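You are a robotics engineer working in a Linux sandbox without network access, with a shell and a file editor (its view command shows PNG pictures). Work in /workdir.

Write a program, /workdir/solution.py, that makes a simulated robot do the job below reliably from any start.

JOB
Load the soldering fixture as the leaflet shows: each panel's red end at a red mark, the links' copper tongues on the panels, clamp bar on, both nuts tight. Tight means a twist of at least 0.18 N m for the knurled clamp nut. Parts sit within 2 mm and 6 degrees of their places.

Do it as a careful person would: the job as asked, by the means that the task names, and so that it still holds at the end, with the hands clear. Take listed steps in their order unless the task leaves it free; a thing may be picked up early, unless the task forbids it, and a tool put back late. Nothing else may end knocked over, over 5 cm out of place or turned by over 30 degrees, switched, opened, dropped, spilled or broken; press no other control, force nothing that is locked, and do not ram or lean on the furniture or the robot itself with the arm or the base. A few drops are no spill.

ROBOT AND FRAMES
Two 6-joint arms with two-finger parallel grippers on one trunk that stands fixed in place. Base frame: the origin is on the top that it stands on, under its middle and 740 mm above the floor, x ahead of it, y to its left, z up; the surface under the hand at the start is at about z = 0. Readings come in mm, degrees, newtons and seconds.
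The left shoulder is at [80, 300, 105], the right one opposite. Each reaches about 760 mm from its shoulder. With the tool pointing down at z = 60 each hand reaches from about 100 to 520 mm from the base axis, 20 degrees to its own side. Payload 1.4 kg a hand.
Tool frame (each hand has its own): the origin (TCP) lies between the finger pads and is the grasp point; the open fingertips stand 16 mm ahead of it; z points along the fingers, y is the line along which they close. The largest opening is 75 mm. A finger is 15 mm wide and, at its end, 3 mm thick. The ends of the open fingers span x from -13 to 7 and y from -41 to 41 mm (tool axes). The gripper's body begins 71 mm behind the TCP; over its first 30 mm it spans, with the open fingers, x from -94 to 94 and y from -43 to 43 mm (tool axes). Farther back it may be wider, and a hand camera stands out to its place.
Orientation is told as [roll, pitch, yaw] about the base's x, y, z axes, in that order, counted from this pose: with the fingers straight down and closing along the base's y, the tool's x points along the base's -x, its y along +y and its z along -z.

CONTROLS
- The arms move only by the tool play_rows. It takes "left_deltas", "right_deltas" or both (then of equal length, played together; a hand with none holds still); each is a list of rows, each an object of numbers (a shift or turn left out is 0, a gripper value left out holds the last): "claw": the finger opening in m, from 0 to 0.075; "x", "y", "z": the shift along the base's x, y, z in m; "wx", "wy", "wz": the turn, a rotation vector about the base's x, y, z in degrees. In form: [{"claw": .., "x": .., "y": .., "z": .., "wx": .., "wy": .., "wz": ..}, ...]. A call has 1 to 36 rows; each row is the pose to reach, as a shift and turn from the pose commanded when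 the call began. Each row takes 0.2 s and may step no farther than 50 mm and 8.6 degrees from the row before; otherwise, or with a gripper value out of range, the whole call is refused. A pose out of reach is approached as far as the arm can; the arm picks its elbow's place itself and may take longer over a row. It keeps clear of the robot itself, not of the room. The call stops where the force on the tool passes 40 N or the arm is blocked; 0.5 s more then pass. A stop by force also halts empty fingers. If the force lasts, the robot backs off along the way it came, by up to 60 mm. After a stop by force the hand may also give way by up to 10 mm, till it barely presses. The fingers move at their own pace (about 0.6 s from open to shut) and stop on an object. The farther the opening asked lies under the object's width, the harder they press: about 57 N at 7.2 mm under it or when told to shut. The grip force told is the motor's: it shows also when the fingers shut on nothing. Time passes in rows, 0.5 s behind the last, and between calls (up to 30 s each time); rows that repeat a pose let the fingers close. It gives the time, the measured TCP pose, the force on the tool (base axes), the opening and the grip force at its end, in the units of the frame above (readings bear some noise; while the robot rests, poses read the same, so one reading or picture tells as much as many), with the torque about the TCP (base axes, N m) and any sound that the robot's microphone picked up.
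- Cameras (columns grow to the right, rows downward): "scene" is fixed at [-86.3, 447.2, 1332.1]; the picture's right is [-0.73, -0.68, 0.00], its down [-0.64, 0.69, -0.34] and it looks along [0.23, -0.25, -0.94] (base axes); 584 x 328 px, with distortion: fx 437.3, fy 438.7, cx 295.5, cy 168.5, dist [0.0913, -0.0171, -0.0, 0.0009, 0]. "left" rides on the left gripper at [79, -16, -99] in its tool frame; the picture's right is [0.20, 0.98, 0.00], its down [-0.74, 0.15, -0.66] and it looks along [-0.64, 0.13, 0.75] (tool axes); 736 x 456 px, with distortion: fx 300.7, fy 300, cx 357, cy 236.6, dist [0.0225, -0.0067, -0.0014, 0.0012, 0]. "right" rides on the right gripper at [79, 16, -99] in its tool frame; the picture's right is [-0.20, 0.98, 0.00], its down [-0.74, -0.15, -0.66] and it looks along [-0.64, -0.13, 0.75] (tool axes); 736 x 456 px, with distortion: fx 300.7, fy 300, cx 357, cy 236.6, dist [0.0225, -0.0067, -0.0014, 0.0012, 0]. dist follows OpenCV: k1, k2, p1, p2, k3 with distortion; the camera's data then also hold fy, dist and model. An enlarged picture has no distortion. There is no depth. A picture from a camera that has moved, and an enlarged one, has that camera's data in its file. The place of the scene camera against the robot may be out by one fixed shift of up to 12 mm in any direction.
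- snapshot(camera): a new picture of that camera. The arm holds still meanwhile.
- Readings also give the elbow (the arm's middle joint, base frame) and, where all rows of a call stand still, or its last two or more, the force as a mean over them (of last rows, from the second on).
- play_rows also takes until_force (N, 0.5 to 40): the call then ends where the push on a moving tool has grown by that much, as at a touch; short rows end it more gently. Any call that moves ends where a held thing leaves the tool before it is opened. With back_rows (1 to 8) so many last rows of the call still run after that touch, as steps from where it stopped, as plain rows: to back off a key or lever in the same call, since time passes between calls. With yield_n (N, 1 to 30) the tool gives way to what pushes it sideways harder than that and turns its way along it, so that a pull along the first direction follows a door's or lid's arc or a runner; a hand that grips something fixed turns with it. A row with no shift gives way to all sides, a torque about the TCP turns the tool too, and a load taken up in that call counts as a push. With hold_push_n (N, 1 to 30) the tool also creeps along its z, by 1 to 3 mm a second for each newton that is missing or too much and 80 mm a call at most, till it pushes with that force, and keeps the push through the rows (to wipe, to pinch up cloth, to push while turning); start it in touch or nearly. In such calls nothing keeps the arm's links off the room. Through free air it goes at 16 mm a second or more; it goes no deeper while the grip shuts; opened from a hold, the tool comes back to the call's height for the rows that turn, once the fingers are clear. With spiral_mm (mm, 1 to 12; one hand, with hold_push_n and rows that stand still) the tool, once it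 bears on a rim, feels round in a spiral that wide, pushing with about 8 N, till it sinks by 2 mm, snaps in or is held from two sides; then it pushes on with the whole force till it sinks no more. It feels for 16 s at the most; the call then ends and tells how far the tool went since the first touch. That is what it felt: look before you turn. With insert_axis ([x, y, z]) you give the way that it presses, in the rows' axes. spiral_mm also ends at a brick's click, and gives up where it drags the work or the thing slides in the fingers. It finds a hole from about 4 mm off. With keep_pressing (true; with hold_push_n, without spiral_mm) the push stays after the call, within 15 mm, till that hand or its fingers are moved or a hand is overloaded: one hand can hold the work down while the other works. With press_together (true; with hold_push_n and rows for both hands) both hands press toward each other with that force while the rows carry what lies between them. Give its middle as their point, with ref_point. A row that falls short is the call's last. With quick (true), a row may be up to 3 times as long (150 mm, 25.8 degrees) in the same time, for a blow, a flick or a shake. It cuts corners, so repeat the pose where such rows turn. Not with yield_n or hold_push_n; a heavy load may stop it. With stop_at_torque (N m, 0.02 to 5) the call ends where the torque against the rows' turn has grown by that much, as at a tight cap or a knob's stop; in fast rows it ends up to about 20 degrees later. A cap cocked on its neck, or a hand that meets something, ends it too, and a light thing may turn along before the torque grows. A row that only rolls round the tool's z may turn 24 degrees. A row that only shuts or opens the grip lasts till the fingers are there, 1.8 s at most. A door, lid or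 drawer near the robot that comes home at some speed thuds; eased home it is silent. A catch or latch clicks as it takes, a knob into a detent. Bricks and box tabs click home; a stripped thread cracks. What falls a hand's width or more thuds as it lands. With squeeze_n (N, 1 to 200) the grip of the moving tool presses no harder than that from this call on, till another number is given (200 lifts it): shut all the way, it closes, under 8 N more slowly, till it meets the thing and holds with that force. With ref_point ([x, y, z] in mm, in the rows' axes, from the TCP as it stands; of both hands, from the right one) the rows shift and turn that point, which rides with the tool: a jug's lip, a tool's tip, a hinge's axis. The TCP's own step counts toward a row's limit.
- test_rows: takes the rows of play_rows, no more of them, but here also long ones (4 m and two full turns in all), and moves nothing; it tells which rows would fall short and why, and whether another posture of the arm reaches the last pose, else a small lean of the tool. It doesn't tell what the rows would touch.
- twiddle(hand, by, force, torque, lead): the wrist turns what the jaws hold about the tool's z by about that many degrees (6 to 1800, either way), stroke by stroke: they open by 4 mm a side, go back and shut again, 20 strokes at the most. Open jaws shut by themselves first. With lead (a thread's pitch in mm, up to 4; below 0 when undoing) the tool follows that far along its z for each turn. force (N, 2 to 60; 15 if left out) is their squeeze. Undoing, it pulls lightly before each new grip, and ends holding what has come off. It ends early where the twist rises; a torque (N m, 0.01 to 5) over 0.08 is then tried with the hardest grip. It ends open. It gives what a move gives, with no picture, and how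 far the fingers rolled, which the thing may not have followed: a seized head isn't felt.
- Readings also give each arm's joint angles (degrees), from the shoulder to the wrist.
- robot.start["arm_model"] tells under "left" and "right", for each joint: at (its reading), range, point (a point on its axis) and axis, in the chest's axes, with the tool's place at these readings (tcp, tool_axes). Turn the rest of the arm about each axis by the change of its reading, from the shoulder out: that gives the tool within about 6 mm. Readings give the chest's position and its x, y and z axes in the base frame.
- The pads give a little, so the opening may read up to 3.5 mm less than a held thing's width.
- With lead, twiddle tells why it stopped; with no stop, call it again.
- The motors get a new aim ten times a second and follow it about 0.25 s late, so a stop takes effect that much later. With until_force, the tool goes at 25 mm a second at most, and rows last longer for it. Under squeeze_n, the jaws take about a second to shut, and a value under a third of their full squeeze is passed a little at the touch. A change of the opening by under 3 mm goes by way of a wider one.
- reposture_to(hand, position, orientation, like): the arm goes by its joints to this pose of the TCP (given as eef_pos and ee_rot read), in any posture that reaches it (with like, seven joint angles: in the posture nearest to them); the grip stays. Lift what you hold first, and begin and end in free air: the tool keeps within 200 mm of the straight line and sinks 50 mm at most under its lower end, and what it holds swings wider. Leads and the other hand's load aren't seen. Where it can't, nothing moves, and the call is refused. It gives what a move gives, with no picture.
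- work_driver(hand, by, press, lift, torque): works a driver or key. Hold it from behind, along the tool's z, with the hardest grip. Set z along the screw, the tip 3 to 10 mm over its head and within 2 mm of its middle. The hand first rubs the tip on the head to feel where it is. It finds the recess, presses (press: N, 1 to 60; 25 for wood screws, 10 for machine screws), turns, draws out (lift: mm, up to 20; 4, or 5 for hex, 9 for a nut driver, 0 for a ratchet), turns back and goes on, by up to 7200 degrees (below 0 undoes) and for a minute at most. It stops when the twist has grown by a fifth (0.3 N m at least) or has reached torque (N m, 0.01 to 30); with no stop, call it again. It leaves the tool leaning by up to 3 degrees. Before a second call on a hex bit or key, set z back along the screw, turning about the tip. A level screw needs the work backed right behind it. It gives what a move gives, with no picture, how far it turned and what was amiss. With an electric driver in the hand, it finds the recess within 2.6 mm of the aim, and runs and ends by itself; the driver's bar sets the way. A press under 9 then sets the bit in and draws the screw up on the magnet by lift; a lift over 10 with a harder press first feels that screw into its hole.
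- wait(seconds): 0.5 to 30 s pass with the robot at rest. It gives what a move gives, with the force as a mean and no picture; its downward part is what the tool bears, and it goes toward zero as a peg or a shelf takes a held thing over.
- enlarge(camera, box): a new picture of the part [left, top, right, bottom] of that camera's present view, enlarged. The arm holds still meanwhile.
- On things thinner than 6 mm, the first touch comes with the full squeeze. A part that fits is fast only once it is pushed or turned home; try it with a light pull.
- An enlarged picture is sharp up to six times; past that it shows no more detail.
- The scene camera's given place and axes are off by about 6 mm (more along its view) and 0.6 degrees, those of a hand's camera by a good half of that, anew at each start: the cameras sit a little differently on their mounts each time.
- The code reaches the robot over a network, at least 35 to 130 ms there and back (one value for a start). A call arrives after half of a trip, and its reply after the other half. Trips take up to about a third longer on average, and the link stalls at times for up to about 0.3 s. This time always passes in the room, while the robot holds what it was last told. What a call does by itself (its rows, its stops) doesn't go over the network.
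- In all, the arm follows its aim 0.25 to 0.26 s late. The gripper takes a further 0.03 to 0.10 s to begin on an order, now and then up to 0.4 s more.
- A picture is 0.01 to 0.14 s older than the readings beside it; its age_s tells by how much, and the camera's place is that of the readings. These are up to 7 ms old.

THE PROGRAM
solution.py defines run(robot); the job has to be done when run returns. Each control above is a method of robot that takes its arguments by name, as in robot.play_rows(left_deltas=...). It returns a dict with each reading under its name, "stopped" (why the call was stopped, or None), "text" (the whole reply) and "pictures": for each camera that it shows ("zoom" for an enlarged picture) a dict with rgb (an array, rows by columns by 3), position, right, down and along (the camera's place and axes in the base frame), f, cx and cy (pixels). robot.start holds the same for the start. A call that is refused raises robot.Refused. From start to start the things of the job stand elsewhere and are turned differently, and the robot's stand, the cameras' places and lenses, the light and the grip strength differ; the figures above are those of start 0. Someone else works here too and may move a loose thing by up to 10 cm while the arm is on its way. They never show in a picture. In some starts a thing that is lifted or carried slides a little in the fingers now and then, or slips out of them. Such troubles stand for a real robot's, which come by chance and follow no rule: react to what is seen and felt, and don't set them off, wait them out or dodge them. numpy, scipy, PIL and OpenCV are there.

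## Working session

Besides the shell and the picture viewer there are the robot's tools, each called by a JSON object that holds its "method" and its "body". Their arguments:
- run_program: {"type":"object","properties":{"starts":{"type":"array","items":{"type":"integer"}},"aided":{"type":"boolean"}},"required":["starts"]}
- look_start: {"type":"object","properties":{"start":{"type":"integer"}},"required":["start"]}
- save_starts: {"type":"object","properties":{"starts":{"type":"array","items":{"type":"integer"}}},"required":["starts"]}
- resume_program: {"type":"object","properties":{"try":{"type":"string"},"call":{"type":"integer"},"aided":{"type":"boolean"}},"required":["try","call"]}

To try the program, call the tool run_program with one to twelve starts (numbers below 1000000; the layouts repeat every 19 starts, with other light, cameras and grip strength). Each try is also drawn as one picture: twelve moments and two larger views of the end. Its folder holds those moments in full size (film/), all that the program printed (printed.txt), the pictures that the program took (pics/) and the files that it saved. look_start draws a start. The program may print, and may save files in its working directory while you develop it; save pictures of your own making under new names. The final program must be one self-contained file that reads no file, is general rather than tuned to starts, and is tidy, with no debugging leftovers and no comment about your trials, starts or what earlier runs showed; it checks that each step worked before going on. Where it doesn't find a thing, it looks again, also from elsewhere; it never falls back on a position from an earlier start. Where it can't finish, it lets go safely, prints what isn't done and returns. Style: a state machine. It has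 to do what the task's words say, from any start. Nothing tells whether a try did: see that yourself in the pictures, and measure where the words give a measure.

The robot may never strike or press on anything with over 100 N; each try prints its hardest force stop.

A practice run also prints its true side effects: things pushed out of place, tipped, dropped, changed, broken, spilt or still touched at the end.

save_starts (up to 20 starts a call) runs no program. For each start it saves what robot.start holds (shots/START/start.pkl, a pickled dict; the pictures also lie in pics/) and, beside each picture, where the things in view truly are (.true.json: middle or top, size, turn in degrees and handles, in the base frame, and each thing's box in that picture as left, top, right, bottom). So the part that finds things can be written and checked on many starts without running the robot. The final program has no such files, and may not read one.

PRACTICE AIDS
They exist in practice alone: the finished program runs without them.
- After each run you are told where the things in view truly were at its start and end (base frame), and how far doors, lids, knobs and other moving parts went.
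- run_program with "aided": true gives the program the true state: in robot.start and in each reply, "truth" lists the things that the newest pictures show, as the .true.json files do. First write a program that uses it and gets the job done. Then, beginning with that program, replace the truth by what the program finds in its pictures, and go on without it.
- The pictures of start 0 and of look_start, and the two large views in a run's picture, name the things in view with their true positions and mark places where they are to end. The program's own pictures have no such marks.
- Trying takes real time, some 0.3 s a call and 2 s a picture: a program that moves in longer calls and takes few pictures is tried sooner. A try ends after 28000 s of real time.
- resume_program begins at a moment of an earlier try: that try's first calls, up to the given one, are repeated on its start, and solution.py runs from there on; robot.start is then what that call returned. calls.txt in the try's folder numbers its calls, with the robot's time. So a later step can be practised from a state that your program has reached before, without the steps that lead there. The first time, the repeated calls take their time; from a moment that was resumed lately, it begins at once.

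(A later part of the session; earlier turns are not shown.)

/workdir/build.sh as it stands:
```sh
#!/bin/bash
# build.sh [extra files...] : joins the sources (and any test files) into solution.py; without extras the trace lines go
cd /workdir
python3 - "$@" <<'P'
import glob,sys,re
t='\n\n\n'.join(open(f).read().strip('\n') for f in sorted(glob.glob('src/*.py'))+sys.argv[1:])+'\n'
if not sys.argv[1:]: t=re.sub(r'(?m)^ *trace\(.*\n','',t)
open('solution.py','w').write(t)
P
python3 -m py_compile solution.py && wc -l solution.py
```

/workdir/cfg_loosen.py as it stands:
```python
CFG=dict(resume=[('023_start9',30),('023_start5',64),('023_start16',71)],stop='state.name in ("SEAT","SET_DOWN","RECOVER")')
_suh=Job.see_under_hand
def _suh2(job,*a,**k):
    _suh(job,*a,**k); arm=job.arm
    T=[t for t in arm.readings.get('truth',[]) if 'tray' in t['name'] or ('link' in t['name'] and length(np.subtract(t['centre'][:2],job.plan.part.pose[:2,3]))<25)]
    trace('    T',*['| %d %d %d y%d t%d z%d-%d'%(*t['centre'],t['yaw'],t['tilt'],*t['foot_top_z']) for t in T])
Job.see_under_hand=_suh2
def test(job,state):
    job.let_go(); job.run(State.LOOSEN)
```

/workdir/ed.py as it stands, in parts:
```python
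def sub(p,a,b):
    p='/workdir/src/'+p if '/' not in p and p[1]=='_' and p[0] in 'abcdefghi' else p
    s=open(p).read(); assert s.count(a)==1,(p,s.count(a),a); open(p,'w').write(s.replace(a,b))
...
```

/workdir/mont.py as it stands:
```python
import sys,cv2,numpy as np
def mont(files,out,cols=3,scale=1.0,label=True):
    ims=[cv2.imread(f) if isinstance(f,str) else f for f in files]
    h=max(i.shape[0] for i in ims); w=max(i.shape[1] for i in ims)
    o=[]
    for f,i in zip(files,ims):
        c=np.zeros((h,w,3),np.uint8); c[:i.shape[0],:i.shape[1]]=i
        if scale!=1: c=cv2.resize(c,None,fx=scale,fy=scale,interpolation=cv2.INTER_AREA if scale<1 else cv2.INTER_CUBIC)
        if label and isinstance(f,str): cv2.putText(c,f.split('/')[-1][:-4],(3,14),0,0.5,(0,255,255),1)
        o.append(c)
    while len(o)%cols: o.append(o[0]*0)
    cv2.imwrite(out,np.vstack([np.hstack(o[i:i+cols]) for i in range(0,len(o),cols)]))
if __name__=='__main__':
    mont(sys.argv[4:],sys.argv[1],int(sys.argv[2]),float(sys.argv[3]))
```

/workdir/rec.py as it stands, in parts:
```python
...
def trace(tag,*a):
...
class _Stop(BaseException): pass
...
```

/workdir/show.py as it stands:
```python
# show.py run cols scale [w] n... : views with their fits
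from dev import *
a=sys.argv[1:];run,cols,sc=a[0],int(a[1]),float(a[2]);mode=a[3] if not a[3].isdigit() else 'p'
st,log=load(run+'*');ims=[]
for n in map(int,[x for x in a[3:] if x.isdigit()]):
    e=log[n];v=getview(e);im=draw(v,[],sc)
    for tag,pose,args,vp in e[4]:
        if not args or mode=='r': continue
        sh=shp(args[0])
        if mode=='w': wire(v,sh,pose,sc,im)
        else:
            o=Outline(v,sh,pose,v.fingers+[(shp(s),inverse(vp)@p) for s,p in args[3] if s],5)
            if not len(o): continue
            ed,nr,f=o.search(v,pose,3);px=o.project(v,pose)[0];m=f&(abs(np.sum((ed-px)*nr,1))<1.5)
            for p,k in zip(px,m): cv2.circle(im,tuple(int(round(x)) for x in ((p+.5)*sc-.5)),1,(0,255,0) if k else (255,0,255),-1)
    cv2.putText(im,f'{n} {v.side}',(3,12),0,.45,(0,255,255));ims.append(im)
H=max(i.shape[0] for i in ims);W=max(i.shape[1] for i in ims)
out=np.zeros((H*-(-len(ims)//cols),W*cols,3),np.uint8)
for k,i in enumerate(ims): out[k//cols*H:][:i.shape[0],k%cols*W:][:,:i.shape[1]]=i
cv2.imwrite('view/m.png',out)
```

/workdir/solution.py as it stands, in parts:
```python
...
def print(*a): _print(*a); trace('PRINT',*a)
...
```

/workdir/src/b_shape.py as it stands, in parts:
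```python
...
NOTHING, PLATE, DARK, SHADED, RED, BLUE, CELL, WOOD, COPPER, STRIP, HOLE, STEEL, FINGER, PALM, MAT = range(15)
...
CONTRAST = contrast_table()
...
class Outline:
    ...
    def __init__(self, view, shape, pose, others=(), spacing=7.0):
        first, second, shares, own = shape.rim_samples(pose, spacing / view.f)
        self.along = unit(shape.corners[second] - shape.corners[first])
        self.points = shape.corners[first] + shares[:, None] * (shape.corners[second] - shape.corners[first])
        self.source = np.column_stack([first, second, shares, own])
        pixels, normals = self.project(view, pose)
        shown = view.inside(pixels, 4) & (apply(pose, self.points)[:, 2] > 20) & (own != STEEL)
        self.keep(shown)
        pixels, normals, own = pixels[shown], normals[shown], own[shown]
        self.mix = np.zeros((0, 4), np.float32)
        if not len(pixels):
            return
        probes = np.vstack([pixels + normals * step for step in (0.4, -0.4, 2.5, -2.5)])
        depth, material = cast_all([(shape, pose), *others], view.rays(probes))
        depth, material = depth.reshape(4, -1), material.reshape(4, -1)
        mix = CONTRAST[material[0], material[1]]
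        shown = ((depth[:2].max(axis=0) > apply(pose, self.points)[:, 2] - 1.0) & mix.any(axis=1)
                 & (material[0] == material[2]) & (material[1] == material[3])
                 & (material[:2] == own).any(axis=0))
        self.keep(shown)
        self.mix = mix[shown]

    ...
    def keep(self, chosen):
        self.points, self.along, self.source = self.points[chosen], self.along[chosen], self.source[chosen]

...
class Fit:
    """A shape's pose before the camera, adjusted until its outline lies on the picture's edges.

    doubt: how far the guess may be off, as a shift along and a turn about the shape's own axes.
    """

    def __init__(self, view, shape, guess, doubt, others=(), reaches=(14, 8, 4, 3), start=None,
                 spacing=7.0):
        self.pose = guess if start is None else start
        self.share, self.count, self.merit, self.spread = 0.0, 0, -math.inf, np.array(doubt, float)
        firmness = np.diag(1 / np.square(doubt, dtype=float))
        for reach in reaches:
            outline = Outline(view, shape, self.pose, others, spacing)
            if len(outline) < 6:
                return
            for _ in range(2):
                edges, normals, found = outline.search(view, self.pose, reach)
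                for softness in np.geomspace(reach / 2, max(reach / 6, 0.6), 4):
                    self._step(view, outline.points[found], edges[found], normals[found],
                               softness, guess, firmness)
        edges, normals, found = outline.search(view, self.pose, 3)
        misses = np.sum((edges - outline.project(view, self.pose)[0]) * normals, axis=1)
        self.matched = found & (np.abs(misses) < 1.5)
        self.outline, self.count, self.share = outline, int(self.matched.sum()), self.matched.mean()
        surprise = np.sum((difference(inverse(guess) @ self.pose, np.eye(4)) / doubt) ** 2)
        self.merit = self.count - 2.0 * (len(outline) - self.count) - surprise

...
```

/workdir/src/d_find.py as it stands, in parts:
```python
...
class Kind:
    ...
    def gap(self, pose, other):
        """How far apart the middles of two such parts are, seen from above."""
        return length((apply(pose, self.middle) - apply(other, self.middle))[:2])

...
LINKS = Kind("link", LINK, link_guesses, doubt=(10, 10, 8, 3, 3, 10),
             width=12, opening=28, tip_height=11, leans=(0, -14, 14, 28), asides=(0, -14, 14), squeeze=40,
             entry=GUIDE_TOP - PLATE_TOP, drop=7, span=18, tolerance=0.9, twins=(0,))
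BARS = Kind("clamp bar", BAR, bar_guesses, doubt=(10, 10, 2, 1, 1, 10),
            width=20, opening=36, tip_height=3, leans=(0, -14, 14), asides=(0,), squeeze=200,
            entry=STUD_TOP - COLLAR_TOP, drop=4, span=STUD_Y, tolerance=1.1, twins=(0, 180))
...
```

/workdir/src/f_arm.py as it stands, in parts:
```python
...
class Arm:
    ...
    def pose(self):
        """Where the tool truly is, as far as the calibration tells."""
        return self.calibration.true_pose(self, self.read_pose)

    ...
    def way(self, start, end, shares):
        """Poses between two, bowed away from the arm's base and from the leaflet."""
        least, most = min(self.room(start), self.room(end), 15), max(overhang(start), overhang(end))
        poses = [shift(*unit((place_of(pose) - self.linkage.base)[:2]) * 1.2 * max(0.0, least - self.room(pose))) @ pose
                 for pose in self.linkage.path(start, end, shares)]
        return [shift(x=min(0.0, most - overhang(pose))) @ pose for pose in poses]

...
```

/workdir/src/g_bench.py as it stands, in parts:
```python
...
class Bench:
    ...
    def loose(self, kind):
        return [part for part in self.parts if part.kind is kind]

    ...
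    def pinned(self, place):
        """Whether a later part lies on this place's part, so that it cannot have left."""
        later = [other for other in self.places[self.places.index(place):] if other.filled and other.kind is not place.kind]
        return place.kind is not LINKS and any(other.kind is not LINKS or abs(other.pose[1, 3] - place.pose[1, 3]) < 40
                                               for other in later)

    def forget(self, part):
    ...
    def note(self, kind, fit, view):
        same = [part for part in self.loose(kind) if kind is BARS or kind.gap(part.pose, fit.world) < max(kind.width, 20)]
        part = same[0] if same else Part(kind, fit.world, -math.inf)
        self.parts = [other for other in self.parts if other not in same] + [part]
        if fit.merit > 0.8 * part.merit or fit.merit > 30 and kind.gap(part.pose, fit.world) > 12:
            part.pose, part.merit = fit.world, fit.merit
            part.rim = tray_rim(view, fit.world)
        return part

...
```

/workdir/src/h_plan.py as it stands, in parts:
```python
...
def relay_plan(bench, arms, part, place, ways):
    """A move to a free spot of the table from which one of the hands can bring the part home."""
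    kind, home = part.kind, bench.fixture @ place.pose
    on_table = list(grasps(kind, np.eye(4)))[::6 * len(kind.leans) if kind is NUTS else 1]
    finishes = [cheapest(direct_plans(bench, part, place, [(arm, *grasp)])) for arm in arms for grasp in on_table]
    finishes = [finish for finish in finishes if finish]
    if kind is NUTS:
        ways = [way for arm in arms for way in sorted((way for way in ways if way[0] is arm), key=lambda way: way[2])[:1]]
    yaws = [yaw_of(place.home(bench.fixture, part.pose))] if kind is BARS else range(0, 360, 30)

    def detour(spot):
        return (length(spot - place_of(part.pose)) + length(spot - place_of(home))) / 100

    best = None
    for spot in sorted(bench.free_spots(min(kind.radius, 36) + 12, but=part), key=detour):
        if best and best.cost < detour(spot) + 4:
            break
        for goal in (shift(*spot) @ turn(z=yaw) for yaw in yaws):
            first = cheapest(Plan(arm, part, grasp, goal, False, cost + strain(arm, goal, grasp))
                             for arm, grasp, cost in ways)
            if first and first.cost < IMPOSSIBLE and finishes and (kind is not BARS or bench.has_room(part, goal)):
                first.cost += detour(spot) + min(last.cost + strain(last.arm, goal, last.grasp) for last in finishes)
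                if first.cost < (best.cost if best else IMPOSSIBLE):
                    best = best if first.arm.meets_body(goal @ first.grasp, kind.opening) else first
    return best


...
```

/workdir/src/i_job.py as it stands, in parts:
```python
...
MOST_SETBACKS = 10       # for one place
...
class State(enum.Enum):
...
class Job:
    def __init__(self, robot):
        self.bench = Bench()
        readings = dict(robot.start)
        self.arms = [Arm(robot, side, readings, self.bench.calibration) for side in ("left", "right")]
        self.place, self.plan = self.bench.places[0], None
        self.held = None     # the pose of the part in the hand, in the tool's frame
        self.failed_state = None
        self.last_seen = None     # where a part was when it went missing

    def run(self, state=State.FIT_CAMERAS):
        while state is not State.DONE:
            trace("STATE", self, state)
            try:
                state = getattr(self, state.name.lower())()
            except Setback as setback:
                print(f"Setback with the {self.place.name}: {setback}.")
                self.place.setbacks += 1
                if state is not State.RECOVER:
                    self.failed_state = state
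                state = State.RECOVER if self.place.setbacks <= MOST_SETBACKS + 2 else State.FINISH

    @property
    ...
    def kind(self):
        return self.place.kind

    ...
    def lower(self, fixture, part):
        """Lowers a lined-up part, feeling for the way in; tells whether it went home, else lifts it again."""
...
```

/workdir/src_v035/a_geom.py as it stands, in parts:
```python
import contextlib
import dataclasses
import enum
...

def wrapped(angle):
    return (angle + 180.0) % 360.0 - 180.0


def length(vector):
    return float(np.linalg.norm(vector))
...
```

```bash
cd /workdir && sed -n 320,600p src/i_job.py
```

```text
            arm.move(goal @ shift(z=-17), pace=6)
            part.jammed = tray_follows(before, arm.look(place_of(part.pose)), part.pose, arm.pose @ self.held)
        if part.jammed:
            arm.move(goal, pace=4)
            self.let_go()
            self.place.setbacks += 2
            return State.CHOOSE
        return State.CARRY

    def holding(self):
        return self.held is not None and -4.5 < self.arm.opening - self.kind.width < 2

    def carry(self):
        top = max(CARRY_HEIGHT, self.bench.assembly.corners[:, 2].max() + 9)
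        goal = shift(z=self.kind.entry + 8 if self.plan.direct else 12) @ self.plan.goal
        self.arm.travel(goal @ inverse(self.held), top + inverse(self.held)[2, 3])
        return State.SEAT if self.plan.direct else State.SET_DOWN

    def see_held(self, view, others=()):
        """Finds how the part sits in the fingers; gives its pose in the base frame."""
        if not self.holding():
            raise Setback("the part has left the fingers")
        tool, shape = self.arm.pose, self.kind.shape
        doubt = (3, 3, 3, 2.5, 2.5, 2) if self.kind is NUTS else (4, 0.6, 2.5, 0.8, 3, 0.7)
        fit = locate(view, shape, [tool @ self.held], doubt, others, span=5)
        if not good(fit, 0.85):
            pivots = [tool @ shift(z=10) @ turn(y=angle) @ shift(z=drop - 10) @ self.held
                      for angle in (-24, -12, 0, 12, 24) for drop in (0, 5)]
            fits = [fit, locate(view, shape, pivots, 2 * np.array(doubt), others, span=12.5, finalists=5)]
            fit = max(filter(None, fits), key=lambda fit: fit.merit, default=None)
        trace("held", view, fit, tool @ self.held)
        if not good(fit, 0.6, 18):
            raise Setback("the part is not seen in the fingers")
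        self.held = inverse(tool) @ fit.world
        return fit.world

    def let_go(self):
        """Opens the fingers a little and lifts them clear of the part."""
        self.arm.set_opening(min(max(self.arm.opening, self.kind.width) + 10, FULL_OPENING))
        self.held = None
        rise = min(self.kind.height - self.kind.tip_height + 12, ROAMING_HEIGHT - self.arm.pose[2, 3])
        if rise > 0:
            self.arm.move(shift(z=rise) @ self.arm.pose, pace=12)

    def set_down(self):
        arm, part = self.arm, self.plan.part
        if self.failed_state is not State.SET_DOWN:
            self.see_held(arm.look(place_of(arm.pose @ self.held)))
        goal = self.plan.goal @ inverse(self.held)
        goal = shift(z=max(0.0, -apply(goal, (0, 0, FINGER_TIP))[2])) @ goal
        arm.move(shift(z=3) @ goal, pace=6)
        arm.touch_down(goal)
        trace("set down", difference(goal, arm.pose), arm.force)
        self.let_go()
        part.pose, part.merit, part.rim, self.failed_state = self.plan.goal, 0.0, (), None
        self.place.setbacks += 0.5
        return State.CHOOSE

    # Putting a part in its place.

    def near_stud(self):
        """The top of the stud that is nearer to the resting arm."""
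        return min(apply(self.bench.fixture, [(0, y, STUD_TOP) for y in (-STUD_Y, STUD_Y)]),
                   key=lambda stud: length(stud - self.arms[1].linkage.base))

    def see_bar_end(self, bar):
        """The hand that holds the bar sees neither hole, so the other one corrects its pose on the fixture."""
        helper, bench = self.arms[1], self.bench
        view = helper.look(0.8 * self.near_stud() + 0.2 * place_of(bench.fixture), zoom=2.2)
        hand = finger_shape(BARS.width), self.arm.pose
        fixture = bench.sight_fixture(helper, view, [hand, (BAR, bench.fixture @ bar)], learn=False)
        fit = locate(view, BAR, [fixture @ bar @ shift(x) for x in range(-21, 22, 3)], (10, 0.4, 0.8, 0.5, 0.5, 0.15),
                     [hand, (bench.assembly, fixture)], finalists=5)
        trace("bar end", view, fit, fixture @ bar, fit and fit.spread)
        if not good(fit, 0.45, 20) or fit.spread[0] > 1.5:
            raise Setback("the bar's end is not seen")
        return inverse(fixture) @ fit.world

    def gauge(self, second_look=True):
        """Looks at the held part and the fixture together; gives the poses of both."""
        arm, bench = self.arm, self.bench
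        if second_look:
            with contextlib.suppress(Setback):
                return self.gauge(second_look=False)
        view = arm.look(place_of(arm.pose @ self.held))
        fixture = bench.sight_fixture(arm, view, [(self.kind.shape, arm.pose @ self.held)])
        part = self.see_held(view, [(bench.assembly, fixture)])
        if self.kind is BARS:
            part = fixture @ self.see_bar_end(inverse(fixture) @ part)
            self.held = inverse(arm.pose) @ part
        return fixture, part

    def aim_part(self, fixture, part, height):
        """Moves the held part to this height over its place."""
        self.arm.move(shift(z=height) @ self.place.home(fixture, part) @ inverse(self.held), pace=4)

    def lower(self, fixture, part):
        """Lowers a lined-up part, feeling for the way in; tells whether it went home, else lifts it again."""
        kind, place = self.kind, self.place
        bottom = THREAD_START if kind is NUTS else 0.0
        aim = height = place.error(fixture, part)[2]
        for _ in range(6):
            entered = height + kind.span * math.radians(abs(place.error(fixture, part)[4])) < kind.entry - 3.5
            deeper = min(aim - 2, bottom - 1.5 if entered else max(kind.entry - 8, bottom - 1.5))
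            self.aim_part(fixture, part, height + deeper - aim)
            aim, (fixture, part) = deeper, self.gauge()
            height = place.error(fixture, part)[2]
            trace("push", place.error(fixture, part), aim, self.arm.force)
            if height - bottom < (kind.drop if height - aim > 4.5 else 0.8):
                if place.holds(fixture, shift(z=-height) @ part):
                    return True
            if height - aim > 9 or place.offset(fixture, part) > (3 if entered else 2 * kind.tolerance):
                break
        self.aim_part(fixture, part, height + kind.entry + 4 - aim)
        return False

    def seat(self):
        """Lines the part up just over its guides, then lowers it; if it catches, starts over."""
        arm, helper, kind = *self.arms, self.kind
        if kind is BARS:
            points = self.near_stud() + box(-40, 40, -50, 50, -30, 0)
            poses = list(lookouts(helper, points, avoid=arm))[:3]
            helper.travel(poses[int(self.place.setbacks) % len(poses)], ROAMING_HEIGHT, FULL_OPENING)
        for attempt in range(20):
            fixture, part = self.gauge()
            height, offset = self.place.error(fixture, part)[2], self.place.offset(fixture, part)
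            trace("seat", self.place.error(fixture, part), offset, arm.force)
            if offset > kind.tolerance + 0.04 * attempt or height > kind.entry + 4.5:
                self.aim_part(fixture, part, kind.entry + 2.5)
            elif self.lower(fixture, part):
                return State.TIGHTEN if kind is NUTS else State.VERIFY
        raise Setback("the part does not go into its place")

    def nut_height(self, expected):
        """Looks at the nut on its stud; gives the pose of its seat and how far over it the nut is."""
        bench = self.bench
        nut = self.place.pose @ shift(z=expected)
        view = self.arm.look(place_of(bench.fixture @ nut))
        fixture = bench.sight_fixture(self.arm, view, [(NUT, bench.fixture @ nut)])
        fit = locate(view, NUT, [fixture @ nut], (0.2, 0.2, 4, 0.5, 0.5, 1), [(bench.assembly, fixture)])
        trace("nut", view, fit, fixture @ self.place.pose)
        if not good(fit, 0.6, 18) or length(self.place.error(fixture, fit.world)[:2]) > 1:
            self.place.screwing_arm, self.last_seen = None, place_of(fixture @ nut)
            raise Setback("the nut is not on its stud")
        return shift(*place_of(fixture @ self.place.pose)), self.place.error(fixture, fit.world)[2]

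    def turn_nut(self, axis, step, rows):
        """Turns the gripped nut clockwise, following its thread; tells whether the hand is still centred on it."""
        arm = self.arm
        start = inverse(axis) @ arm.pose
        poses = [axis @ turn(z=-angle) @ shift(z=-THREAD_PITCH * angle / 360) @ start
                 for angle in step * np.arange(1, rows + 1)]
        arm.follow(list(itertools.takewhile(arm.can_reach, poses)))
        trace("turned", rows, difference(inverse(axis) @ arm.pose @ TOOL_DOWN, np.eye(4)), arm.force, arm.twist, arm.opening)
        return length(difference(arm.pose, axis)[:2]) < 4.5

    def stroke(self, seat, height, squeeze):
        """Turns the nut briskly while it is well over the bar, then step by step. Tells whether it is tight."""
        arm = self.arm
        arm.swivel(seat, stroke_start(arm, seat @ shift(z=height)), NUTS.opening)
        arm.set_opening(0, squeeze_n=squeeze)
        if abs(arm.opening - NUTS.width) > 4:
            raise Setback("the fingers missed the nut")
        free_rows = int(np.clip((height - 0.2) / THREAD_PITCH * 360 / STROKE_STEP, 0, STROKE_ROWS))
        centred = self.turn_nut(seat, STROKE_STEP, free_rows)
        for _ in range(STROKE_ROWS - free_rows):
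            if centred and arm.twist < TIGHT_READING:
                centred = self.turn_nut(seat, STROKE_STEP / 3, 2)
        tight = arm.twist >= TIGHT_READING
        arm.set_opening(NUTS.opening)
        return tight

    def tighten(self):
        """Turns the nut down until it bears on the bar and feels tight in two grips running."""
        place, height, proofs = self.place, THREAD_START, 0
        if self.held is None:
            self.use(place.screwing_arm)
            over = stroke_start(self.arm, self.bench.fixture @ place.pose @ shift(z=THREAD_START + 12))
            self.arm.travel(over, ROAMING_HEIGHT, NUTS.opening)
            height = THREAD_START / 2
        else:
            self.turn_nut(shift(*place_of(self.arm.pose @ self.held)), 8, 12)
            self.arm.set_opening(NUTS.opening)
            self.bench.forget(self.plan.part)
            self.held, self.plan, place.screwing_arm = None, None, self.arm
        for stroke in range(32):
            if stroke < 2 or stroke % 4 == 0 or height < 0.9:
                seat, height = self.nut_height(height)
            if stroke == 4 and height > THREAD_START - 0.4:
                place.screwing_arm = None
                raise Setback("the nut does not take the thread")
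            proofs = proofs + 1 if self.stroke(seat, height, squeeze=max(35, 2 * stroke)) else 0
            if proofs == 2:
                return State.VERIFY
            height = max(height - THREAD_PITCH * STROKE_STEP * STROKE_ROWS / 360, 0.0)
        raise Setback("the nut does not get tight")

    def verify(self):
        """Lets go and looks at the part from close by; where that view is unclear, an inspection decides."""
        arm, bench, place = self.arm, self.bench, self.place
        self.let_go()
        view = arm.look(place_of(bench.fixture @ place.pose))
        fixture = bench.sight_fixture(arm, view, [(self.kind.shape, bench.fixture @ place.pose)])
        doubt = (1.5, 1.5, 3, 3, 3, 3) if self.kind is PANELS else (0.4, 0.4, 3, 0.7, 1, 1)
        fit = locate(view, self.kind.shape, [fixture @ place.pose], doubt, [(bench.assembly, fixture)])
        trace("verify", view, fit, fixture @ place.pose)
        certain = good(fit, 0.65, 18) and place.holds(fixture, fit.world)
        if good(fit, 0.9) and not place.holds(fixture, fit.world, slack=1.0):
            raise Setback("the part did not stay in its place")
        place.filled, place.play = True, inverse(fixture @ place.pose) @ fit.world if certain else shift()
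        if self.plan:
            bench.forget(self.plan.part)
        self.plan = None
        bench.update_assembly()
        return State.CHOOSE if certain and (bench.open_places(self.kind) or self.kind is BARS) else State.INSPECT

    def inspect(self):
        """After each sort of part: is everything that was put in still there?"""
        bench = self.bench
        unchecked = [place for place in bench.places if place.filled and not bench.pinned(place)]
        for attempt in range(6):
            points = apply(bench.fixture, np.vstack([apply(place.pose, box(-25, 25, -15, 15, 0, 10))
                                                     for place in unchecked]))
            arm = min(self.arms, key=lambda arm: length(points.mean(axis=0) - arm.linkage.base))
            view = self.look_from(arm, list(lookouts(arm, points))[max(attempt - 1, 0)])
            fixture = bench.sight_fixture(arm, view)
            unchecked = [place for place in unchecked if not bench.shows_filled(view, fixture, place)]
            trace("unchecked", [place.name for place in unchecked])
            if not unchecked:
                return State.CHOOSE
        for place in unchecked:
            print(f"The {place.name} is no longer in its place.")
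            place.filled, place.setbacks = False, place.setbacks + 3
            self.last_seen = place_of(bench.fixture @ place.pose)
        bench.update_assembly()
        return State.CHOOSE

    # When a step has not worked, and the end.

    def recover(self):
        arm, bench = self.arm, self.bench
        if self.failed_state in (State.FIT_CAMERAS, State.FIND_FIXTURE, State.CALIBRATE_ARMS):
            return self.failed_state
        fetching = self.failed_state in (State.APPROACH, State.SHOVE, State.STAND_UP, State.LOOSEN, State.GRASP)
        if self.plan and fetching:
            arm.failed_poses.append(self.plan.part.pose @ self.plan.grasp)
        if self.holding():
            arm.failed_poses.append(self.plan.goal @ self.plan.grasp)
            part = self.plan.part
            origin, part.pose = part.pose, arm.pose @ self.held
            self.plan = (relay_plan(bench, self.arms, part, self.place, [(arm, inverse(self.held), 0.0)])
                         or dataclasses.replace(self.plan, goal=origin, direct=False))
            part.pose = origin
            self.use(arm)
            return State.CARRY
        if self.plan and not fetching:
            self.lose_part(place_of(arm.pose))
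        self.let_go()
        bench.scan(self.look_from(arm, at_height(arm.pose, ROAMING_HEIGHT)))
        return State.CHOOSE

    def finish(self):
        with contextlib.suppress(Setback):
            if self.holding():
                self.arm.touch_down(at_height(self.arm.pose, FINGER_TIP))
            self.let_go()
        for arm in self.arms:
            with contextlib.suppress(Setback):
                arm.park()
        missing = [place.name for place in self.bench.places if not place.filled]
        print("Not done: " + ", ".join(missing) + "." if missing else "The fixture is loaded and both nuts are tight.")
        return State.DONE


def run(robot):
    Job(robot).run()
```

```bash
cd /workdir && cat rec.py cfg.py ed.py && grep -n "outline\|matched\|source\|wrapped" show.py dev.py cfg_*.py | head -20; python3 -m pyflakes --version; python3 -m pycodestyle --version; cp -r src src_bak_064
```

```text
# ---- development recorder ----
import pickle as _pickle, time as _time, os as _os
class _Rec:
    def __init__(s,robot):
        s._r=robot; s.start=robot.start; s.Refused=robot.Refused; s.log=[]; s.n=0
    def __getattr__(s,name):
        def f(**k):
            s.n+=1
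            o=getattr(s._r,name)(**k)
            o2=dict(o); o2['pictures']={c:{**p,'rgb':cv2.imencode('.png',p['rgb'])[1]} for c,p in o.get('pictures',{}).items()}
            s.log.append([name,{},k,o2,[]])
            if o.get('stopped'): trace('  stopped',name,o['stopped'])
            for line in o.get('text','').splitlines():
                if 'sound' in line.lower() or 'heard' in line.lower(): trace('  SOUND',line[:200])
            return o
        return f
_look=Arm.look
def _look2(self,*a,**k):
    v=_look(self,*a,**k); v.n=len(self.robot.log)-1
    self.robot.log[-1][1].update(pose=v.pose,mount=self.mount,opening=self.opening,side=self.side); return v
Arm.look=_look2
_locate=locate
_SH={'FIXTURE':FIXTURE,'PANEL':PANEL,'LINK':LINK,'BAR':BAR,'NUT':NUT}
def _nm(sh): return next((k for k,v in _SH.items() if v is sh),sh.solids)
def locate(view,shape,guesses,doubt,others=(),*a,**k):
    f=_locate(view,shape,guesses,doubt,others,*a,**k)
    if f is not None: f.args=(_nm(shape),guesses,doubt,[(_nm(s),p) for s,p in others],a,k)
    return f
def _p(T): return '(%.1f %.1f %.1f y%.1f t%.1f)'%(*T[:3,3],yaw_of(T),tilt_of(T))
_CK={}
def trace(tag,*a):
    if tag=='reach' and not a[0]: return
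    if tag=='STATE':
        job,state=a; b=job.bench; c=b.calibration; a=(state.name,)
        if state.name in ('CHOOSE','CARRY','LOOSEN','SEAT','TIGHTEN','INSPECT'):
            class P(_pickle.Pickler):
                def persistent_id(s,o):
                    if o is REC: return 'REC'
                    if isinstance(o,Kind): return 'K%d'%KINDS.index(o)
                    if isinstance(o,(View,Shape)): return 'V'
                    if isinstance(o,type) and globals().get(o.__name__) is o: return 'C'+o.__name__
            import io; f=io.BytesIO(); P(f).dump(job); _CK[REC.n]=(state.name,f.getvalue())
        if _CFG.get('stop') and eval(_CFG['stop'],globals(),dict(job=job,state=state,filled=sum(p.filled for p in b.places))): raise _Stop()
    out=[]
    if a and isinstance(a[0],View):
        v,fit=a[:2]
        if hasattr(v,'n') and fit is not None: REC.log[v.n][4].append((tag,fit.pose,getattr(fit,'args',None),v.pose))
        out.append('v%d'%getattr(v,'n',-1)); a=a[1:]
    for x in a:
        if isinstance(x,Fit): out.append('%s sh%.2f n%d m%.0f'%(_p(x.world) if hasattr(x,'world') else '',x.share,x.count,x.merit))
        elif isinstance(x,Plan): out.append('%s %s->%s lean%.0f %s c%.0f'%(x.arm.side,_p(x.part.pose),_p(x.goal),tilt_of(x.grasp@TOOL_DOWN),x.direct,x.cost))
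        elif isinstance(x,np.ndarray) and x.shape==(4,4):
            out.append('d'+str(difference(inverse(x)@a[0].world,np.eye(4)).round(1)) if isinstance(a[0],Fit) else _p(x))
        elif isinstance(x,np.ndarray): out.append(str(x.round(1)))
        elif isinstance(x,float): out.append('%.2f'%x)
        else: out.append(str(x))
    _TR.write('%d %s %s\n'%(REC.n,tag,' '.join(' '.join(out).split()))); _TR.flush()
_print=print
def print(*a): _print(*a); trace('PRINT',*a)
class _Stop(BaseException): pass
_run=run
def run(robot):
    global REC,_TR,_CFG
    np.set_printoptions(precision=2,suppress=True,linewidth=200)
    REC=_Rec(robot); t=_time.time(); _TR=open('trace.txt','w'); _CFG=globals().get('CFG',{})
    try:
        if _CFG.get('resume'):
            class U(_pickle.Unpickler):
                def persistent_load(s,i): return REC if i=='REC' else KINDS[int(i[1:])] if i[0]=='K' else None if i=='V' else globals()[i[1:]]
            import io; opts=[]
            for d,n in (_CFG['resume'] if isinstance(_CFG['resume'],list) else [_CFG['resume']]):
                state,blob=_pickle.load(open(f'/workdir/runs/{d}/ck.pkl','rb'))[n]; job=U(io.BytesIO(blob)).load()
                opts.append((sum(length(np.subtract(job.arm.readings[k],robot.start[k])) for k in ('left_eef_pos','right_eef_pos')),d,n,state,job))
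            _,d,n,state,job=min(opts,key=lambda o:o[0])
            st=_pickle.load(open(f'/workdir/runs/{d}/start.pkl','rb')); REC.start=st; REC.n=n
            for p in job.bench.places: p.play=getattr(p,'play',np.eye(4))
            job.bench.update_assembly()
            for arm in job.arms: arm.lens=View(st['pictures'][arm.side])
            globals().get('test',lambda job,state: job.run(state))(job,State[state])
        else: _run(REC)
    except _Stop: pass
    finally:
        _pickle.dump((REC.start,REC.log),open('log.pkl','wb')); _pickle.dump(REC.start,open('start.pkl','wb')); _pickle.dump(_CK,open('ck.pkl','wb'))
        print('real s',round(_time.time()-t),'cpu',round(_time.process_time()),'calls',REC.n)
CFG={}
def sub(p,a,b):
    p='/workdir/src/'+p if '/' not in p and p[1]=='_' and p[0] in 'abcdefghi' else p
    s=open(p).read(); assert s.count(a)==1,(p,s.count(a),a); open(p,'w').write(s.replace(a,b))
def between(p,a,b,new):
    p='/workdir/src/'+p.split('/')[-1]
    s=open(p).read(); i=s.index(a); j=s.index(b,i) if b else len(s); open(p,'w').write(s[:i]+new+s[j:])
dev.py:11:        if not hasattr(fit,'outline'): continue
dev.py:12:        px,_=fit.outline.project(view,fit.pose)
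dev.py:13:        for p,m in zip(px,fit.matched):
dev.py:40:            a,b,s=o.source[f,0].astype(int),o.source[f,1].astype(int),o.source[f,2:3]
python3.13: No module named pyflakes
python3.13: No module named pycodestyle
```

```bash
cd /workdir && ./build.sh && awk 'length>120{print FILENAME":"FNR": "length}' solution.py && python3 - <<'P'
import ast,re,collections
src=open('solution.py').read()
tree=ast.parse(src)
defs=collections.Counter()
for n in ast.walk(tree):
    if isinstance(n,(ast.FunctionDef,ast.ClassDef)): defs[n.name]+=1
    if isinstance(n,ast.Name) and isinstance(n.ctx,ast.Store) and n.id.isupper(): defs[n.id]+=1
loads=collections.Counter()
stores=collections.Counter()
for n in ast.walk(tree):
    if isinstance(n,ast.Name) and isinstance(n.ctx,ast.Load): loads[n.id]+=1
    if isinstance(n,ast.Attribute): (loads if isinstance(n.ctx,ast.Load) else stores)[n.attr]+=1
print('unused defs',[d for d in defs if not loads[d]])
print('unused attrs',[d for d in stores if not loads[d]])
for f in ast.walk(tree):
    if isinstance(f,ast.FunctionDef):
        st={n.id for n in ast.walk(f) if isinstance(n,ast.Name) and isinstance(n.ctx,ast.Store)}|{a.arg for a in f.args.args}
        ld={n.id for n in ast.walk(f) if isinstance(n,ast.Name) and isinstance(n.ctx,ast.Load)}
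        u=st-ld-{'_','self'}
        if u: print(f.name,u)
P
```

```text
2082 solution.py
solution.py:1126: 124
solution.py:1183: 122
solution.py:1387: 122
unused defs ['wrapped', '__init__', '__len__', 'fit_cameras', 'calibrate_arms', 'survey', 'choose', 'approach', 'shove', 'stand_up', 'loosen', 'carry', 'set_down', 'tighten', 'verify', 'inspect', 'recover']
unused attrs []
```

```bash
cd /workdir && sed -n 1,30p dev.py && cat show.py && cat sb.sh tr.sh
```

```text
import glob,pickle,sys,time,json,os
import numpy as np
np.set_printoptions(precision=2,suppress=True,linewidth=200)
for _f in sorted(glob.glob('/workdir/src/*.py')):
    exec(compile(open(_f).read(),_f,'exec'),globals())
from mont import mont
def trace(*a): pass
def draw(view,items,scale=1,im=None):
    if im is None: im=cv2.resize(np.clip(view.rgb[...,::-1],0,255).astype(np.uint8),None,fx=scale,fy=scale,interpolation=cv2.INTER_CUBIC)
    for fit in items:
        if not hasattr(fit,'outline'): continue
        px,_=fit.outline.project(view,fit.pose)
        for p,m in zip(px,fit.matched):
            cv2.circle(im,tuple(int(round(v)) for v in ((p+.5)*scale-.5)),1,(0,255,0) if m else (255,0,255),-1)
    return im
def wire(view,shape,pose,scale=1,im=None,col=(0,255,255)):
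    if im is None: im=draw(view,[],scale)
    C=apply(pose,shape.corners);px=(view.project(C)+.5)*scale-.5
    facing = shape.planes[:, :3] @ place_of(inverse(pose)) + shape.planes[:, 3] > 0
    for e in shape.edges:
        if (facing[e[2]] or facing[e[3]]) and min(C[e[0],2],C[e[1],2])>10:
            cv2.line(im,tuple(int(v*16) for v in px[e[0]]),tuple(int(v*16) for v in px[e[1]]),col,1,cv2.LINE_AA,4)
    return im

def param_fit(build,par,views,poses,others=None,fixed=(),iters=(6,4,3,3),doubt=(20,20,20,8,8,8),extra=None,guess=None,pw=0.1):
    names=[k for k in par if k not in fixed];N=len(names);extra=extra or [()]*len(views)
    doubt=np.broadcast_to(np.array(doubt,float),(len(views),6));guess=guess or list(poses);par0=dict(par)
    for reach in iters:
        SH={}
        for ex in set(extra):
# show.py run cols scale [w] n... : views with their fits
from dev import *
a=sys.argv[1:];run,cols,sc=a[0],int(a[1]),float(a[2]);mode=a[3] if not a[3].isdigit() else 'p'
st,log=load(run+'*');ims=[]
for n in map(int,[x for x in a[3:] if x.isdigit()]):
    e=log[n];v=getview(e);im=draw(v,[],sc)
    for tag,pose,args,vp in e[4]:
        if not args or mode=='r': continue
        sh=shp(args[0])
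        if mode=='w': wire(v,sh,pose,sc,im)
        else:
            o=Outline(v,sh,pose,v.fingers+[(shp(s),inverse(vp)@p) for s,p in args[3] if s],5)
            if not len(o): continue
            ed,nr,f=o.search(v,pose,3);px=o.project(v,pose)[0];m=f&(abs(np.sum((ed-px)*nr,1))<1.5)
            for p,k in zip(px,m): cv2.circle(im,tuple(int(round(x)) for x in ((p+.5)*sc-.5)),1,(0,255,0) if k else (255,0,255),-1)
    cv2.putText(im,f'{n} {v.side}',(3,12),0,.45,(0,255,255));ims.append(im)
H=max(i.shape[0] for i in ims);W=max(i.shape[1] for i in ims)
out=np.zeros((H*-(-len(ims)//cols),W*cols,3),np.uint8)
for k,i in enumerate(ims): out[k//cols*H:][:i.shape[0],k%cols*W:][:,:i.shape[1]]=i
cv2.imwrite('view/m.png',out)
#!/bin/bash
# sb.sh run [lines] : what led to each setback
for d in runs/$1*; do echo "== $d"; grep -v "  seen\|^[0-9]* fixture\|  inspect\|calib\|STATE" $d/trace.txt | grep -B${2:-2} "Setback\|no longer\|not found" | cut -c1-170; done
#!/bin/bash
# tr.sh run from to [grep] [width]
awk -v a=$2 -v b=$3 '$1>=a && $1<=b' runs/$1/trace.txt | grep "${4:-.}" | cut -c1-${5:-150}
```

```bash
cd /workdir && python3 - <<'P'
from ed import *
sub('src/a_geom.py','import contextlib\n','''"""Loads a soldering fixture with five panels, four links, a clamp bar and two knurled nuts.

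The arms' readings are too coarse for the fixture's guides, so everything is measured with the hand
cameras: models of the things are fitted to the edges in a picture, and a held part is steered by
where it and the fixture show in the same picture. The class Job, at the end, is the state machine.
"""

import contextlib
''')
sub('src/a_geom.py','''def wrapped(angle):
    return (angle + 180.0) % 360.0 - 180.0


''','')
sub('src/b_shape.py','''        self.source = np.column_stack([first, second, shares, own])
''','')
sub('src/b_shape.py','self.mix = np.zeros((0, 4), np.float32)','self.mix = CONTRAST[own, NOTHING]')
sub('src/b_shape.py','self.points, self.along, self.source = self.points[chosen], self.along[chosen], self.source[chosen]','self.points, self.along = self.points[chosen], self.along[chosen]')
sub('src/b_shape.py','''        self.matched = found & (np.abs(misses) < 1.5)
        self.outline, self.count, self.share = outline, int(self.matched.sum()), self.matched.mean()
''','''        matched = found & (np.abs(misses) < 1.5)
        self.count, self.share = int(matched.sum()), matched.mean()
''')
sub('src/b_shape.py','''    doubt: how far the guess may be off, as a shift along and a turn about the shape's own axes.
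    """''','''    doubt: how far the guess may be off, as a shift along and a turn about the shape's own axes.
    Afterwards, count and share tell how much of the outline lies on edges, and spread the doubt that is left.
    """''')
sub('src/g_bench.py','''        later = [other for other in self.places[self.places.index(place):] if other.filled and other.kind is not place.kind]
        return place.kind is not LINKS and any(other.kind is not LINKS or abs(other.pose[1, 3] - place.pose[1, 3]) < 40
                                               for other in later)
''','''        def lies_on_it(other):
            return other.kind is not LINKS or abs(other.pose[1, 3] - place.pose[1, 3]) < 40

        later = [other for other in self.places[self.places.index(place):] if other.kind is not place.kind]
        return place.kind is not LINKS and any(other.filled and lies_on_it(other) for other in later)
''')
sub('src/g_bench.py','''        same = [part for part in self.loose(kind) if kind is BARS or kind.gap(part.pose, fit.world) < max(kind.width, 20)]
''','''        same = [part for part in self.loose(kind)
                if kind is BARS or kind.gap(part.pose, fit.world) < max(kind.width, 20)]
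''')
sub('src/h_plan.py','''        ways = [way for arm in arms for way in sorted((way for way in ways if way[0] is arm), key=lambda way: way[2])[:1]]
''','''        easiest_of_arm = {way[0]: way for way in sorted(ways, key=lambda way: -way[2])}
        ways = list(easiest_of_arm.values())
''')
sub('src/i_job.py','''        self.failed_state = None
        self.last_seen = None     # where a part was when it went missing

    def run(self, state=State.FIT_CAMERAS):
        while state is not State.DONE:
            trace("STATE", self, state)
            try:
                state = getattr(self, state.name.lower())()
            except Setback as setback:
                print(f"Setback with the {self.place.name}: {setback}.")
                self.place.setbacks += 1
                if state is not State.RECOVER:
                    self.failed_state = state
                state = State.RECOVER if self.place.setbacks <= MOST_SETBACKS + 2 else State.FINISH
''','''        self.state, self.failed_state = State.FIT_CAMERAS, None
        self.last_seen = None     # where a part was when it went missing

    def run(self):
        while self.state is not State.DONE:
            trace("STATE", self, self.state)
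            try:
                self.state = getattr(self, self.state.name.lower())()
            except Setback as setback:
                print(f"Setback with the {self.place.name}: {setback}.")
                self.place.setbacks += 1
                if self.state is not State.RECOVER:
                    self.failed_state = self.state
                self.state = State.RECOVER if self.place.setbacks <= MOST_SETBACKS + 2 else State.FINISH
''')
sub('rec.py',"globals().get('test',lambda job,state: job.run(state))(job,State[state])","globals().get('test',lambda job,state: job.run_from(state))(job,State[state])")
sub('rec.py',"class _Stop(BaseException): pass","class _Stop(BaseException): pass\ndef _run_from(job,state): job.state=state; job.run()\nJob.run_from=_run_from")
P
grep -n "\.run(" cfg_*.py; cat cfg_drop.py; ls runs/060_start100 runs/060_start100/film | head -40; cat runs/060_start100/printed.txt
```

```text
cfg_drop.py:43:    job.run(state)
cfg_loosen.py:9:    job.let_go(); job.run(State.LOOSEN)
cfg_wedge.py:18:        Job.choose=_choose; return job.run(state)
CFG=dict(resume=[('053_start49',212),('053_start64',181),('053_start46',127),('053_start59',551),('053_start64',339),('053_start46',242),('053_start64',375),('053_start64',100)],
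 stop='filled>FILLED0 or state.name in ("TIGHTEN","FINISH")')
NDROPS=8; SEED=1
def _all(job): return [t for t in job.arm.readings.get('truth',[]) if t['name'].endswith(job.kind.name)]
def _T(job):
    T=[t for t in job.arm.readings.get('truth',[]) if min([length(np.subtract(t['centre'],c)) for c in SEEN]+[9])>2.5 and 'leaflet' not in t['name']]
    trace('    T',*['| %s %d %d %d y%d t%d'%(t['name'][-5:],*t['centre'],t['yaw'],t['tilt']) for t in T])
    for t in T:
        if t['name'].endswith(job.kind.name): TARGET[:]=t['centre']
_approach=Job.approach
def _approach2(job):
    try: return _approach(job)
    finally: _T(job)
Job.approach=_approach2
SEEN=[];TARGET=[246,-578,15];LEFT=[NDROPS];CUR=[None]
_cp=choose_plan
def choose_plan(bench,arms,place):
    part=CUR[0] if CUR[0] in bench.parts else min(bench.loose(place.kind),key=lambda p:length(place_of(p.pose)-TARGET))
    if part is not CUR[0] and length((place_of(part.pose)-TARGET)[:2])>45: trace('NOT FOUND',TARGET)
    CUR[0]=part
    return plan_for(bench,arms,part,place,arms) or trace('NO PLAN',part.pose) or _cp(bench,arms,place)
_carry=Job.carry
def _carry2(job):
    if LEFT[0]==0 or job.failed_state in (State.SEAT,): return _carry(job)
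    LEFT[0]-=1; arm=job.arm; CUR[0]=None
    top=CARRY_HEIGHT+8+inverse(job.held)[2,3]
    arm.move(at_height(arm.pose,top)); 
    for _ in range(999):
        goal=shift(*RNG.uniform((-110,-200),(110,200)))@at_height(job.bench.fixture@job.place.pose,top)@turn(z=RNG.uniform(0,360))@TOOL_DOWN
        if arm.margin(goal)>6 and arm.room(goal)>50 and overhang(goal)==0: break
    arm.travel(goal,top); a=RNG.uniform(0,7); v=RNG.uniform(0,30)*np.array([np.cos(a),np.sin(a),0,0,0,0])
    rows=arm.rows([-v,-v,0*v,v,v]); rows[arm.side+'_deltas'][2]['claw']=(job.kind.width+10)/1000
    arm.call('play_rows',**rows); arm.call('wait',seconds=1); arm.look(); trace('DROP',goal); _T(job); arm.set_opening(0)
    job.place.setbacks=0
    for a in job.arms: a.failed_poses=[]
    raise Stopped('test drop')
Job.carry=_carry2
def test(job,state):
    global FILLED0,RNG
    RNG=np.random.default_rng(REC.n+SEED)
    FILLED0=sum(p.filled for p in job.bench.places); job.arm.call('snapshot',camera='scene'); job.arm.look()
    SEEN.extend(t['centre'] for t in job.arm.readings['truth']+REC.start['truth'] if t['tilt']<45)
    job.run(state)
runs/060_start100:
calls.txt
ck.pkl
film
film.png
log.pkl
pics
printed.txt
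solution.py
start.pkl
trace.txt

runs/060_start100/film:
00_0s.png
01_49s.png
02_91s.png
03_134s.png
04_187s.png
05_259s.png
06_360s.png
07_495s.png
08_678s.png
09_796s.png
10_935s.png
11_1072s.png
Setback with the link between panels 4 and 5: the right hand cannot get there.
Setback with the link between panels 4 and 5: the right hand cannot get there.
The fixture is loaded and both nuts are tight.
real s 1825 cpu 121 calls 972
```

```bash
cd /workdir && sed -i 's/job\.run(state)/job.run_from(state)/; s/job\.run(State.LOOSEN)/job.run_from(State.LOOSEN)/' cfg_drop.py cfg_loosen.py cfg_wedge.py && python3 - <<'P'
from ed import *
sub('src/b_shape.py','self.mix = CONTRAST[own, NOTHING]','self.mix = np.zeros((0, CONTRAST.shape[2]), np.float32)')
P
grep -v "  seen\|fixture\|  inspect\|calib\|held\|seat\|push\|  back\|pregrasp" runs/060_start100/trace.txt | awk '$1>150' | cut -c1-200 | grep -n "LOOSEN\|rocked\|reach\|follows\|PRINT\|plan" | head -70
```

```text
3:151 plan panel 4 left (233.3 221.5 13.9 y-101.9 t0.5)->(262.2 -147.4 20.0 y-0.3 t0.0) lean14 True c21
16:202 plan link between panels 1 and 2 right (153.5 -466.6 0.9 y-60.5 t0.5)->(302.0 -2.4 12.0 y89.9 t0.0) lean0 True c16
22:221 follows 2 26 3145
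28:243 plan link between panels 3 and 4 right (160.2 -340.0 7.8 y-166.9 t1.2)->(301.6 -118.3 12.0 y89.9 t0.0) lean28 True c26
34:255 follows 188 11 3167
36:259 plan link between panels 3 and 4 right (244.6 -366.9 9.8 y103.8 t1.7)->(301.6 -118.3 12.0 y89.9 t0.0) lean0 True c4
42:270 follows 0 0 3076
48:288 plan link between panels 2 and 3 right (271.8 -470.8 6.5 y103.2 t3.6)->(222.4 -60.3 12.0 y-90.1 t0.0) lean0 True c1
54:300 follows 0 0 3124
60:346 plan link between panels 4 and 5 right (166.3 -342.0 5.5 y-167.2 t0.3)->(222.0 -176.4 12.0 y-90.2 t0.0) lean28 True c26
63:351 STATE LOOSEN
64:370 rocked [7.4 7.9 8.6 9.8 9.8 9.8] [ 7.4 3.8 17. ] [ 0.9 -1.7 0.6]
65:378 reach ["right hand out of reach, approached as far as the arm can: row 1 (row 1: the arm would meet the robot's body; short by 3.0 mm and 3.0 degrees)"]
66:379 reach ["right hand out of reach, approached as far as the arm can: row 1 (row 1: the arm would meet the robot's body; short by 3.0 mm and 3.0 degrees)"]
67:380 reach ["right hand out of reach, approached as far as the arm can: row 1 (row 1: the arm would meet the robot's body; short by 6.0 mm and 1.0 degrees)"]
68:383 rocked [ 8.8 11.6] [-2.1 6.6 10.4] [ 6.4 -5.8 0.9]
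69:389 reach ["right hand out of reach, approached as far as the arm can: row 1 (row 1: the arm would meet the robot's body; short by 5.0 mm and 3.0 degrees)"]
70:390 reach ["right hand out of reach, approached as far as the arm can: row 1 (row 1: the arm would meet the robot's body; short by 6.0 mm and 3.0 degrees)"]
71:391 reach ["right hand out of reach, approached as far as the arm can: row 1 (row 1: the arm would meet the robot's body; short by 6.0 mm and 1.0 degrees)"]
72:398 rocked [1.5 3.4 9.2 5.9 6.1 7.1] [-0.9 5.7 12.6] [ 7.2 -7. 0.1]
73:406 reach ["right hand out of reach, approached as far as the arm can: row 1 (row 1: the arm would meet the robot's body; short by 5.0 mm and 3.0 degrees)"]
74:407 reach ["right hand out of reach, approached as far as the arm can: row 1 (row 1: the arm would meet the robot's body; short by 5.0 mm and 3.0 degrees)"]
75:408 reach ["right hand out of reach, approached as far as the arm can: row 1 (row 1: the arm would meet the robot's body; short by 8.0 mm and 1.0 degrees)"]
76:415 rocked [1.2 4.5 8.6 7.7 6.7 7.8] [-2.5 6.5 10.6] [ 5.7 -4.7 1.2]
77:423 reach ["right hand out of reach, approached as far as the arm can: row 1 (row 1: the arm would meet the robot's body; short by 7.0 mm and 2.0 degrees)"]
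78:424 reach ["right hand out of reach, approached as far as the arm can: row 1 (row 1: the arm would meet the robot's body; short by 7.0 mm and 2.0 degrees)"]
79:425 reach ["right hand out of reach, approached as far as the arm can: row 1 (row 1: the arm would meet the robot's body; short by 8.0 mm and 1.0 degrees)"]
80:432 rocked [1.5 4.1 5.3 8.4 5.8 6. ] [-3. 5.5 9. ] [ 7. -5.1 0.2]
81:440 reach ["right hand out of reach, approached as far as the arm can: row 1 (row 1: the arm would meet the robot's body; short by 7.0 mm and 2.0 degrees)"]
82:441 reach ["right hand out of reach, approached as far as the arm can: row 1 (row 1: the arm would meet the robot's body; short by 7.0 mm and 2.0 degrees)"]
83:442 reach ["right hand out of reach, approached as far as the arm can: row 1 (row 1: the arm would meet the robot's body; short by 9.0 mm and 1.0 degrees)"]
84:443 PRINT Setback with the link between panels 4 and 5: the right hand cannot get there.
87:469 plan link between panels 4 and 5 right (178.6 -343.4 10.5 y-168.3 t16.1)->(222.0 -176.4 12.0 y-90.2 t0.0) lean0 True c45
90:483 STATE LOOSEN
91:500 rocked [ 0.6 5.2 7.4 11. ] [ 2.5 4.3 18.7] [ 0.1 -1.5 1.3]
92:506 reach ["right hand out of reach, approached as far as the arm can: row 2 (row 2: the arm would meet the robot's body; short by 6.0 mm and 1.0 degrees)"]
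93:513 rocked [4.4 6.7 7. 8.8 8.9 8.6] [ 3.3 2.1 14.3] [ 1.8 -1.1 0.5]
94:521 reach ["right hand out of reach, approached as far as the arm can: row 1 (row 1: the arm would meet the robot's body; short by 6.0 mm and 1.0 degrees)"]
95:526 rocked [ 1.3 5.5 8.6 11.4] [-2.2 8.3 11.2] [ 4.9 -4.8 1. ]
96:533 reach ["right hand out of reach, approached as far as the arm can: row 1 (row 1: the arm would meet the robot's body; short by 6.0 mm and 1.0 degrees)"]
97:539 rocked [ 1.8 6. 8.7 7.9 11.1] [-0.9 8.1 13.8] [ 3.8 -5.6 1.1]
98:547 reach ["right hand out of reach, approached as far as the arm can: row 1 (row 1: the arm would meet the robot's body; short by 3.0 mm and 2.0 degrees)"]
99:548 reach ["right hand out of reach, approached as far as the arm can: row 1 (row 1: the arm would meet the robot's body; short by 4.0 mm and 2.0 degrees)"]
100:549 reach ["right hand out of reach, approached as far as the arm can: row 1 (row 1: the arm would meet the robot's body; short by 8.0 mm and 1.0 degrees)"]
101:556 rocked [ 0.5 1.9 4.9 10.1 6.9 5.4] [-1. 6.2 9.8] [ 5.9 -5.5 0.9]
102:564 reach ["right hand out of reach, approached as far as the arm can: row 1 (row 1: the arm would meet the robot's body; short by 9.0 mm and 1.0 degrees)"]
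103:564 PRINT Setback with the link between panels 4 and 5: the right hand cannot get there.
106:586 plan link between panels 4 and 5 right (179.6 -343.6 11.2 y-170.9 t13.4)->(222.0 -176.4 12.0 y-90.2 t0.0) lean14 True c38
109:598 STATE LOOSEN
110:616 rocked [ 3.3 6.2 7.3 10.2 7.9 7.1] [ 4.9 2.5 15.9] [ 0.4 -2.1 0.8]
111:633 rocked [9.1 8.9 9. 9.2 0.6 3.6] [-0.7 -0.7 13.8] [ 2.1 -2.5 1.5]
112:649 rocked [2.1 2.7 3.2 2.7 2.6 2.6] [ 5.4 -0.8 17.1] [ 0.7 -0.2 1. ]
113:665 rocked [2.1 1.5 2.4 2.9 2.5 2.4] [ 0.4 -0.8 14.8] [ 2.7 -0.7 0.4]
117:680 follows 5 151 2934
125:716 plan clamp bar right (366.1 -54.4 -0.6 y96.4 t0.1)->(262.0 -89.5 23.0 y89.9 t0.0) lean0 True c1
142:748 plan nut beside panel 1 right (494.1 -384.0 -1.0 y0.4 t0.8)->(262.4 68.5 35.0 y-0.1 t0.0) lean0 True c45
193:858 plan nut beside panel 5 right (348.6 -311.6 4.0 y1.1 t1.7)->(261.2 -247.3 35.0 y74.8 t0.0) lean0 True c4
248:972 PRINT real s 1825 cpu 121 calls 972
```

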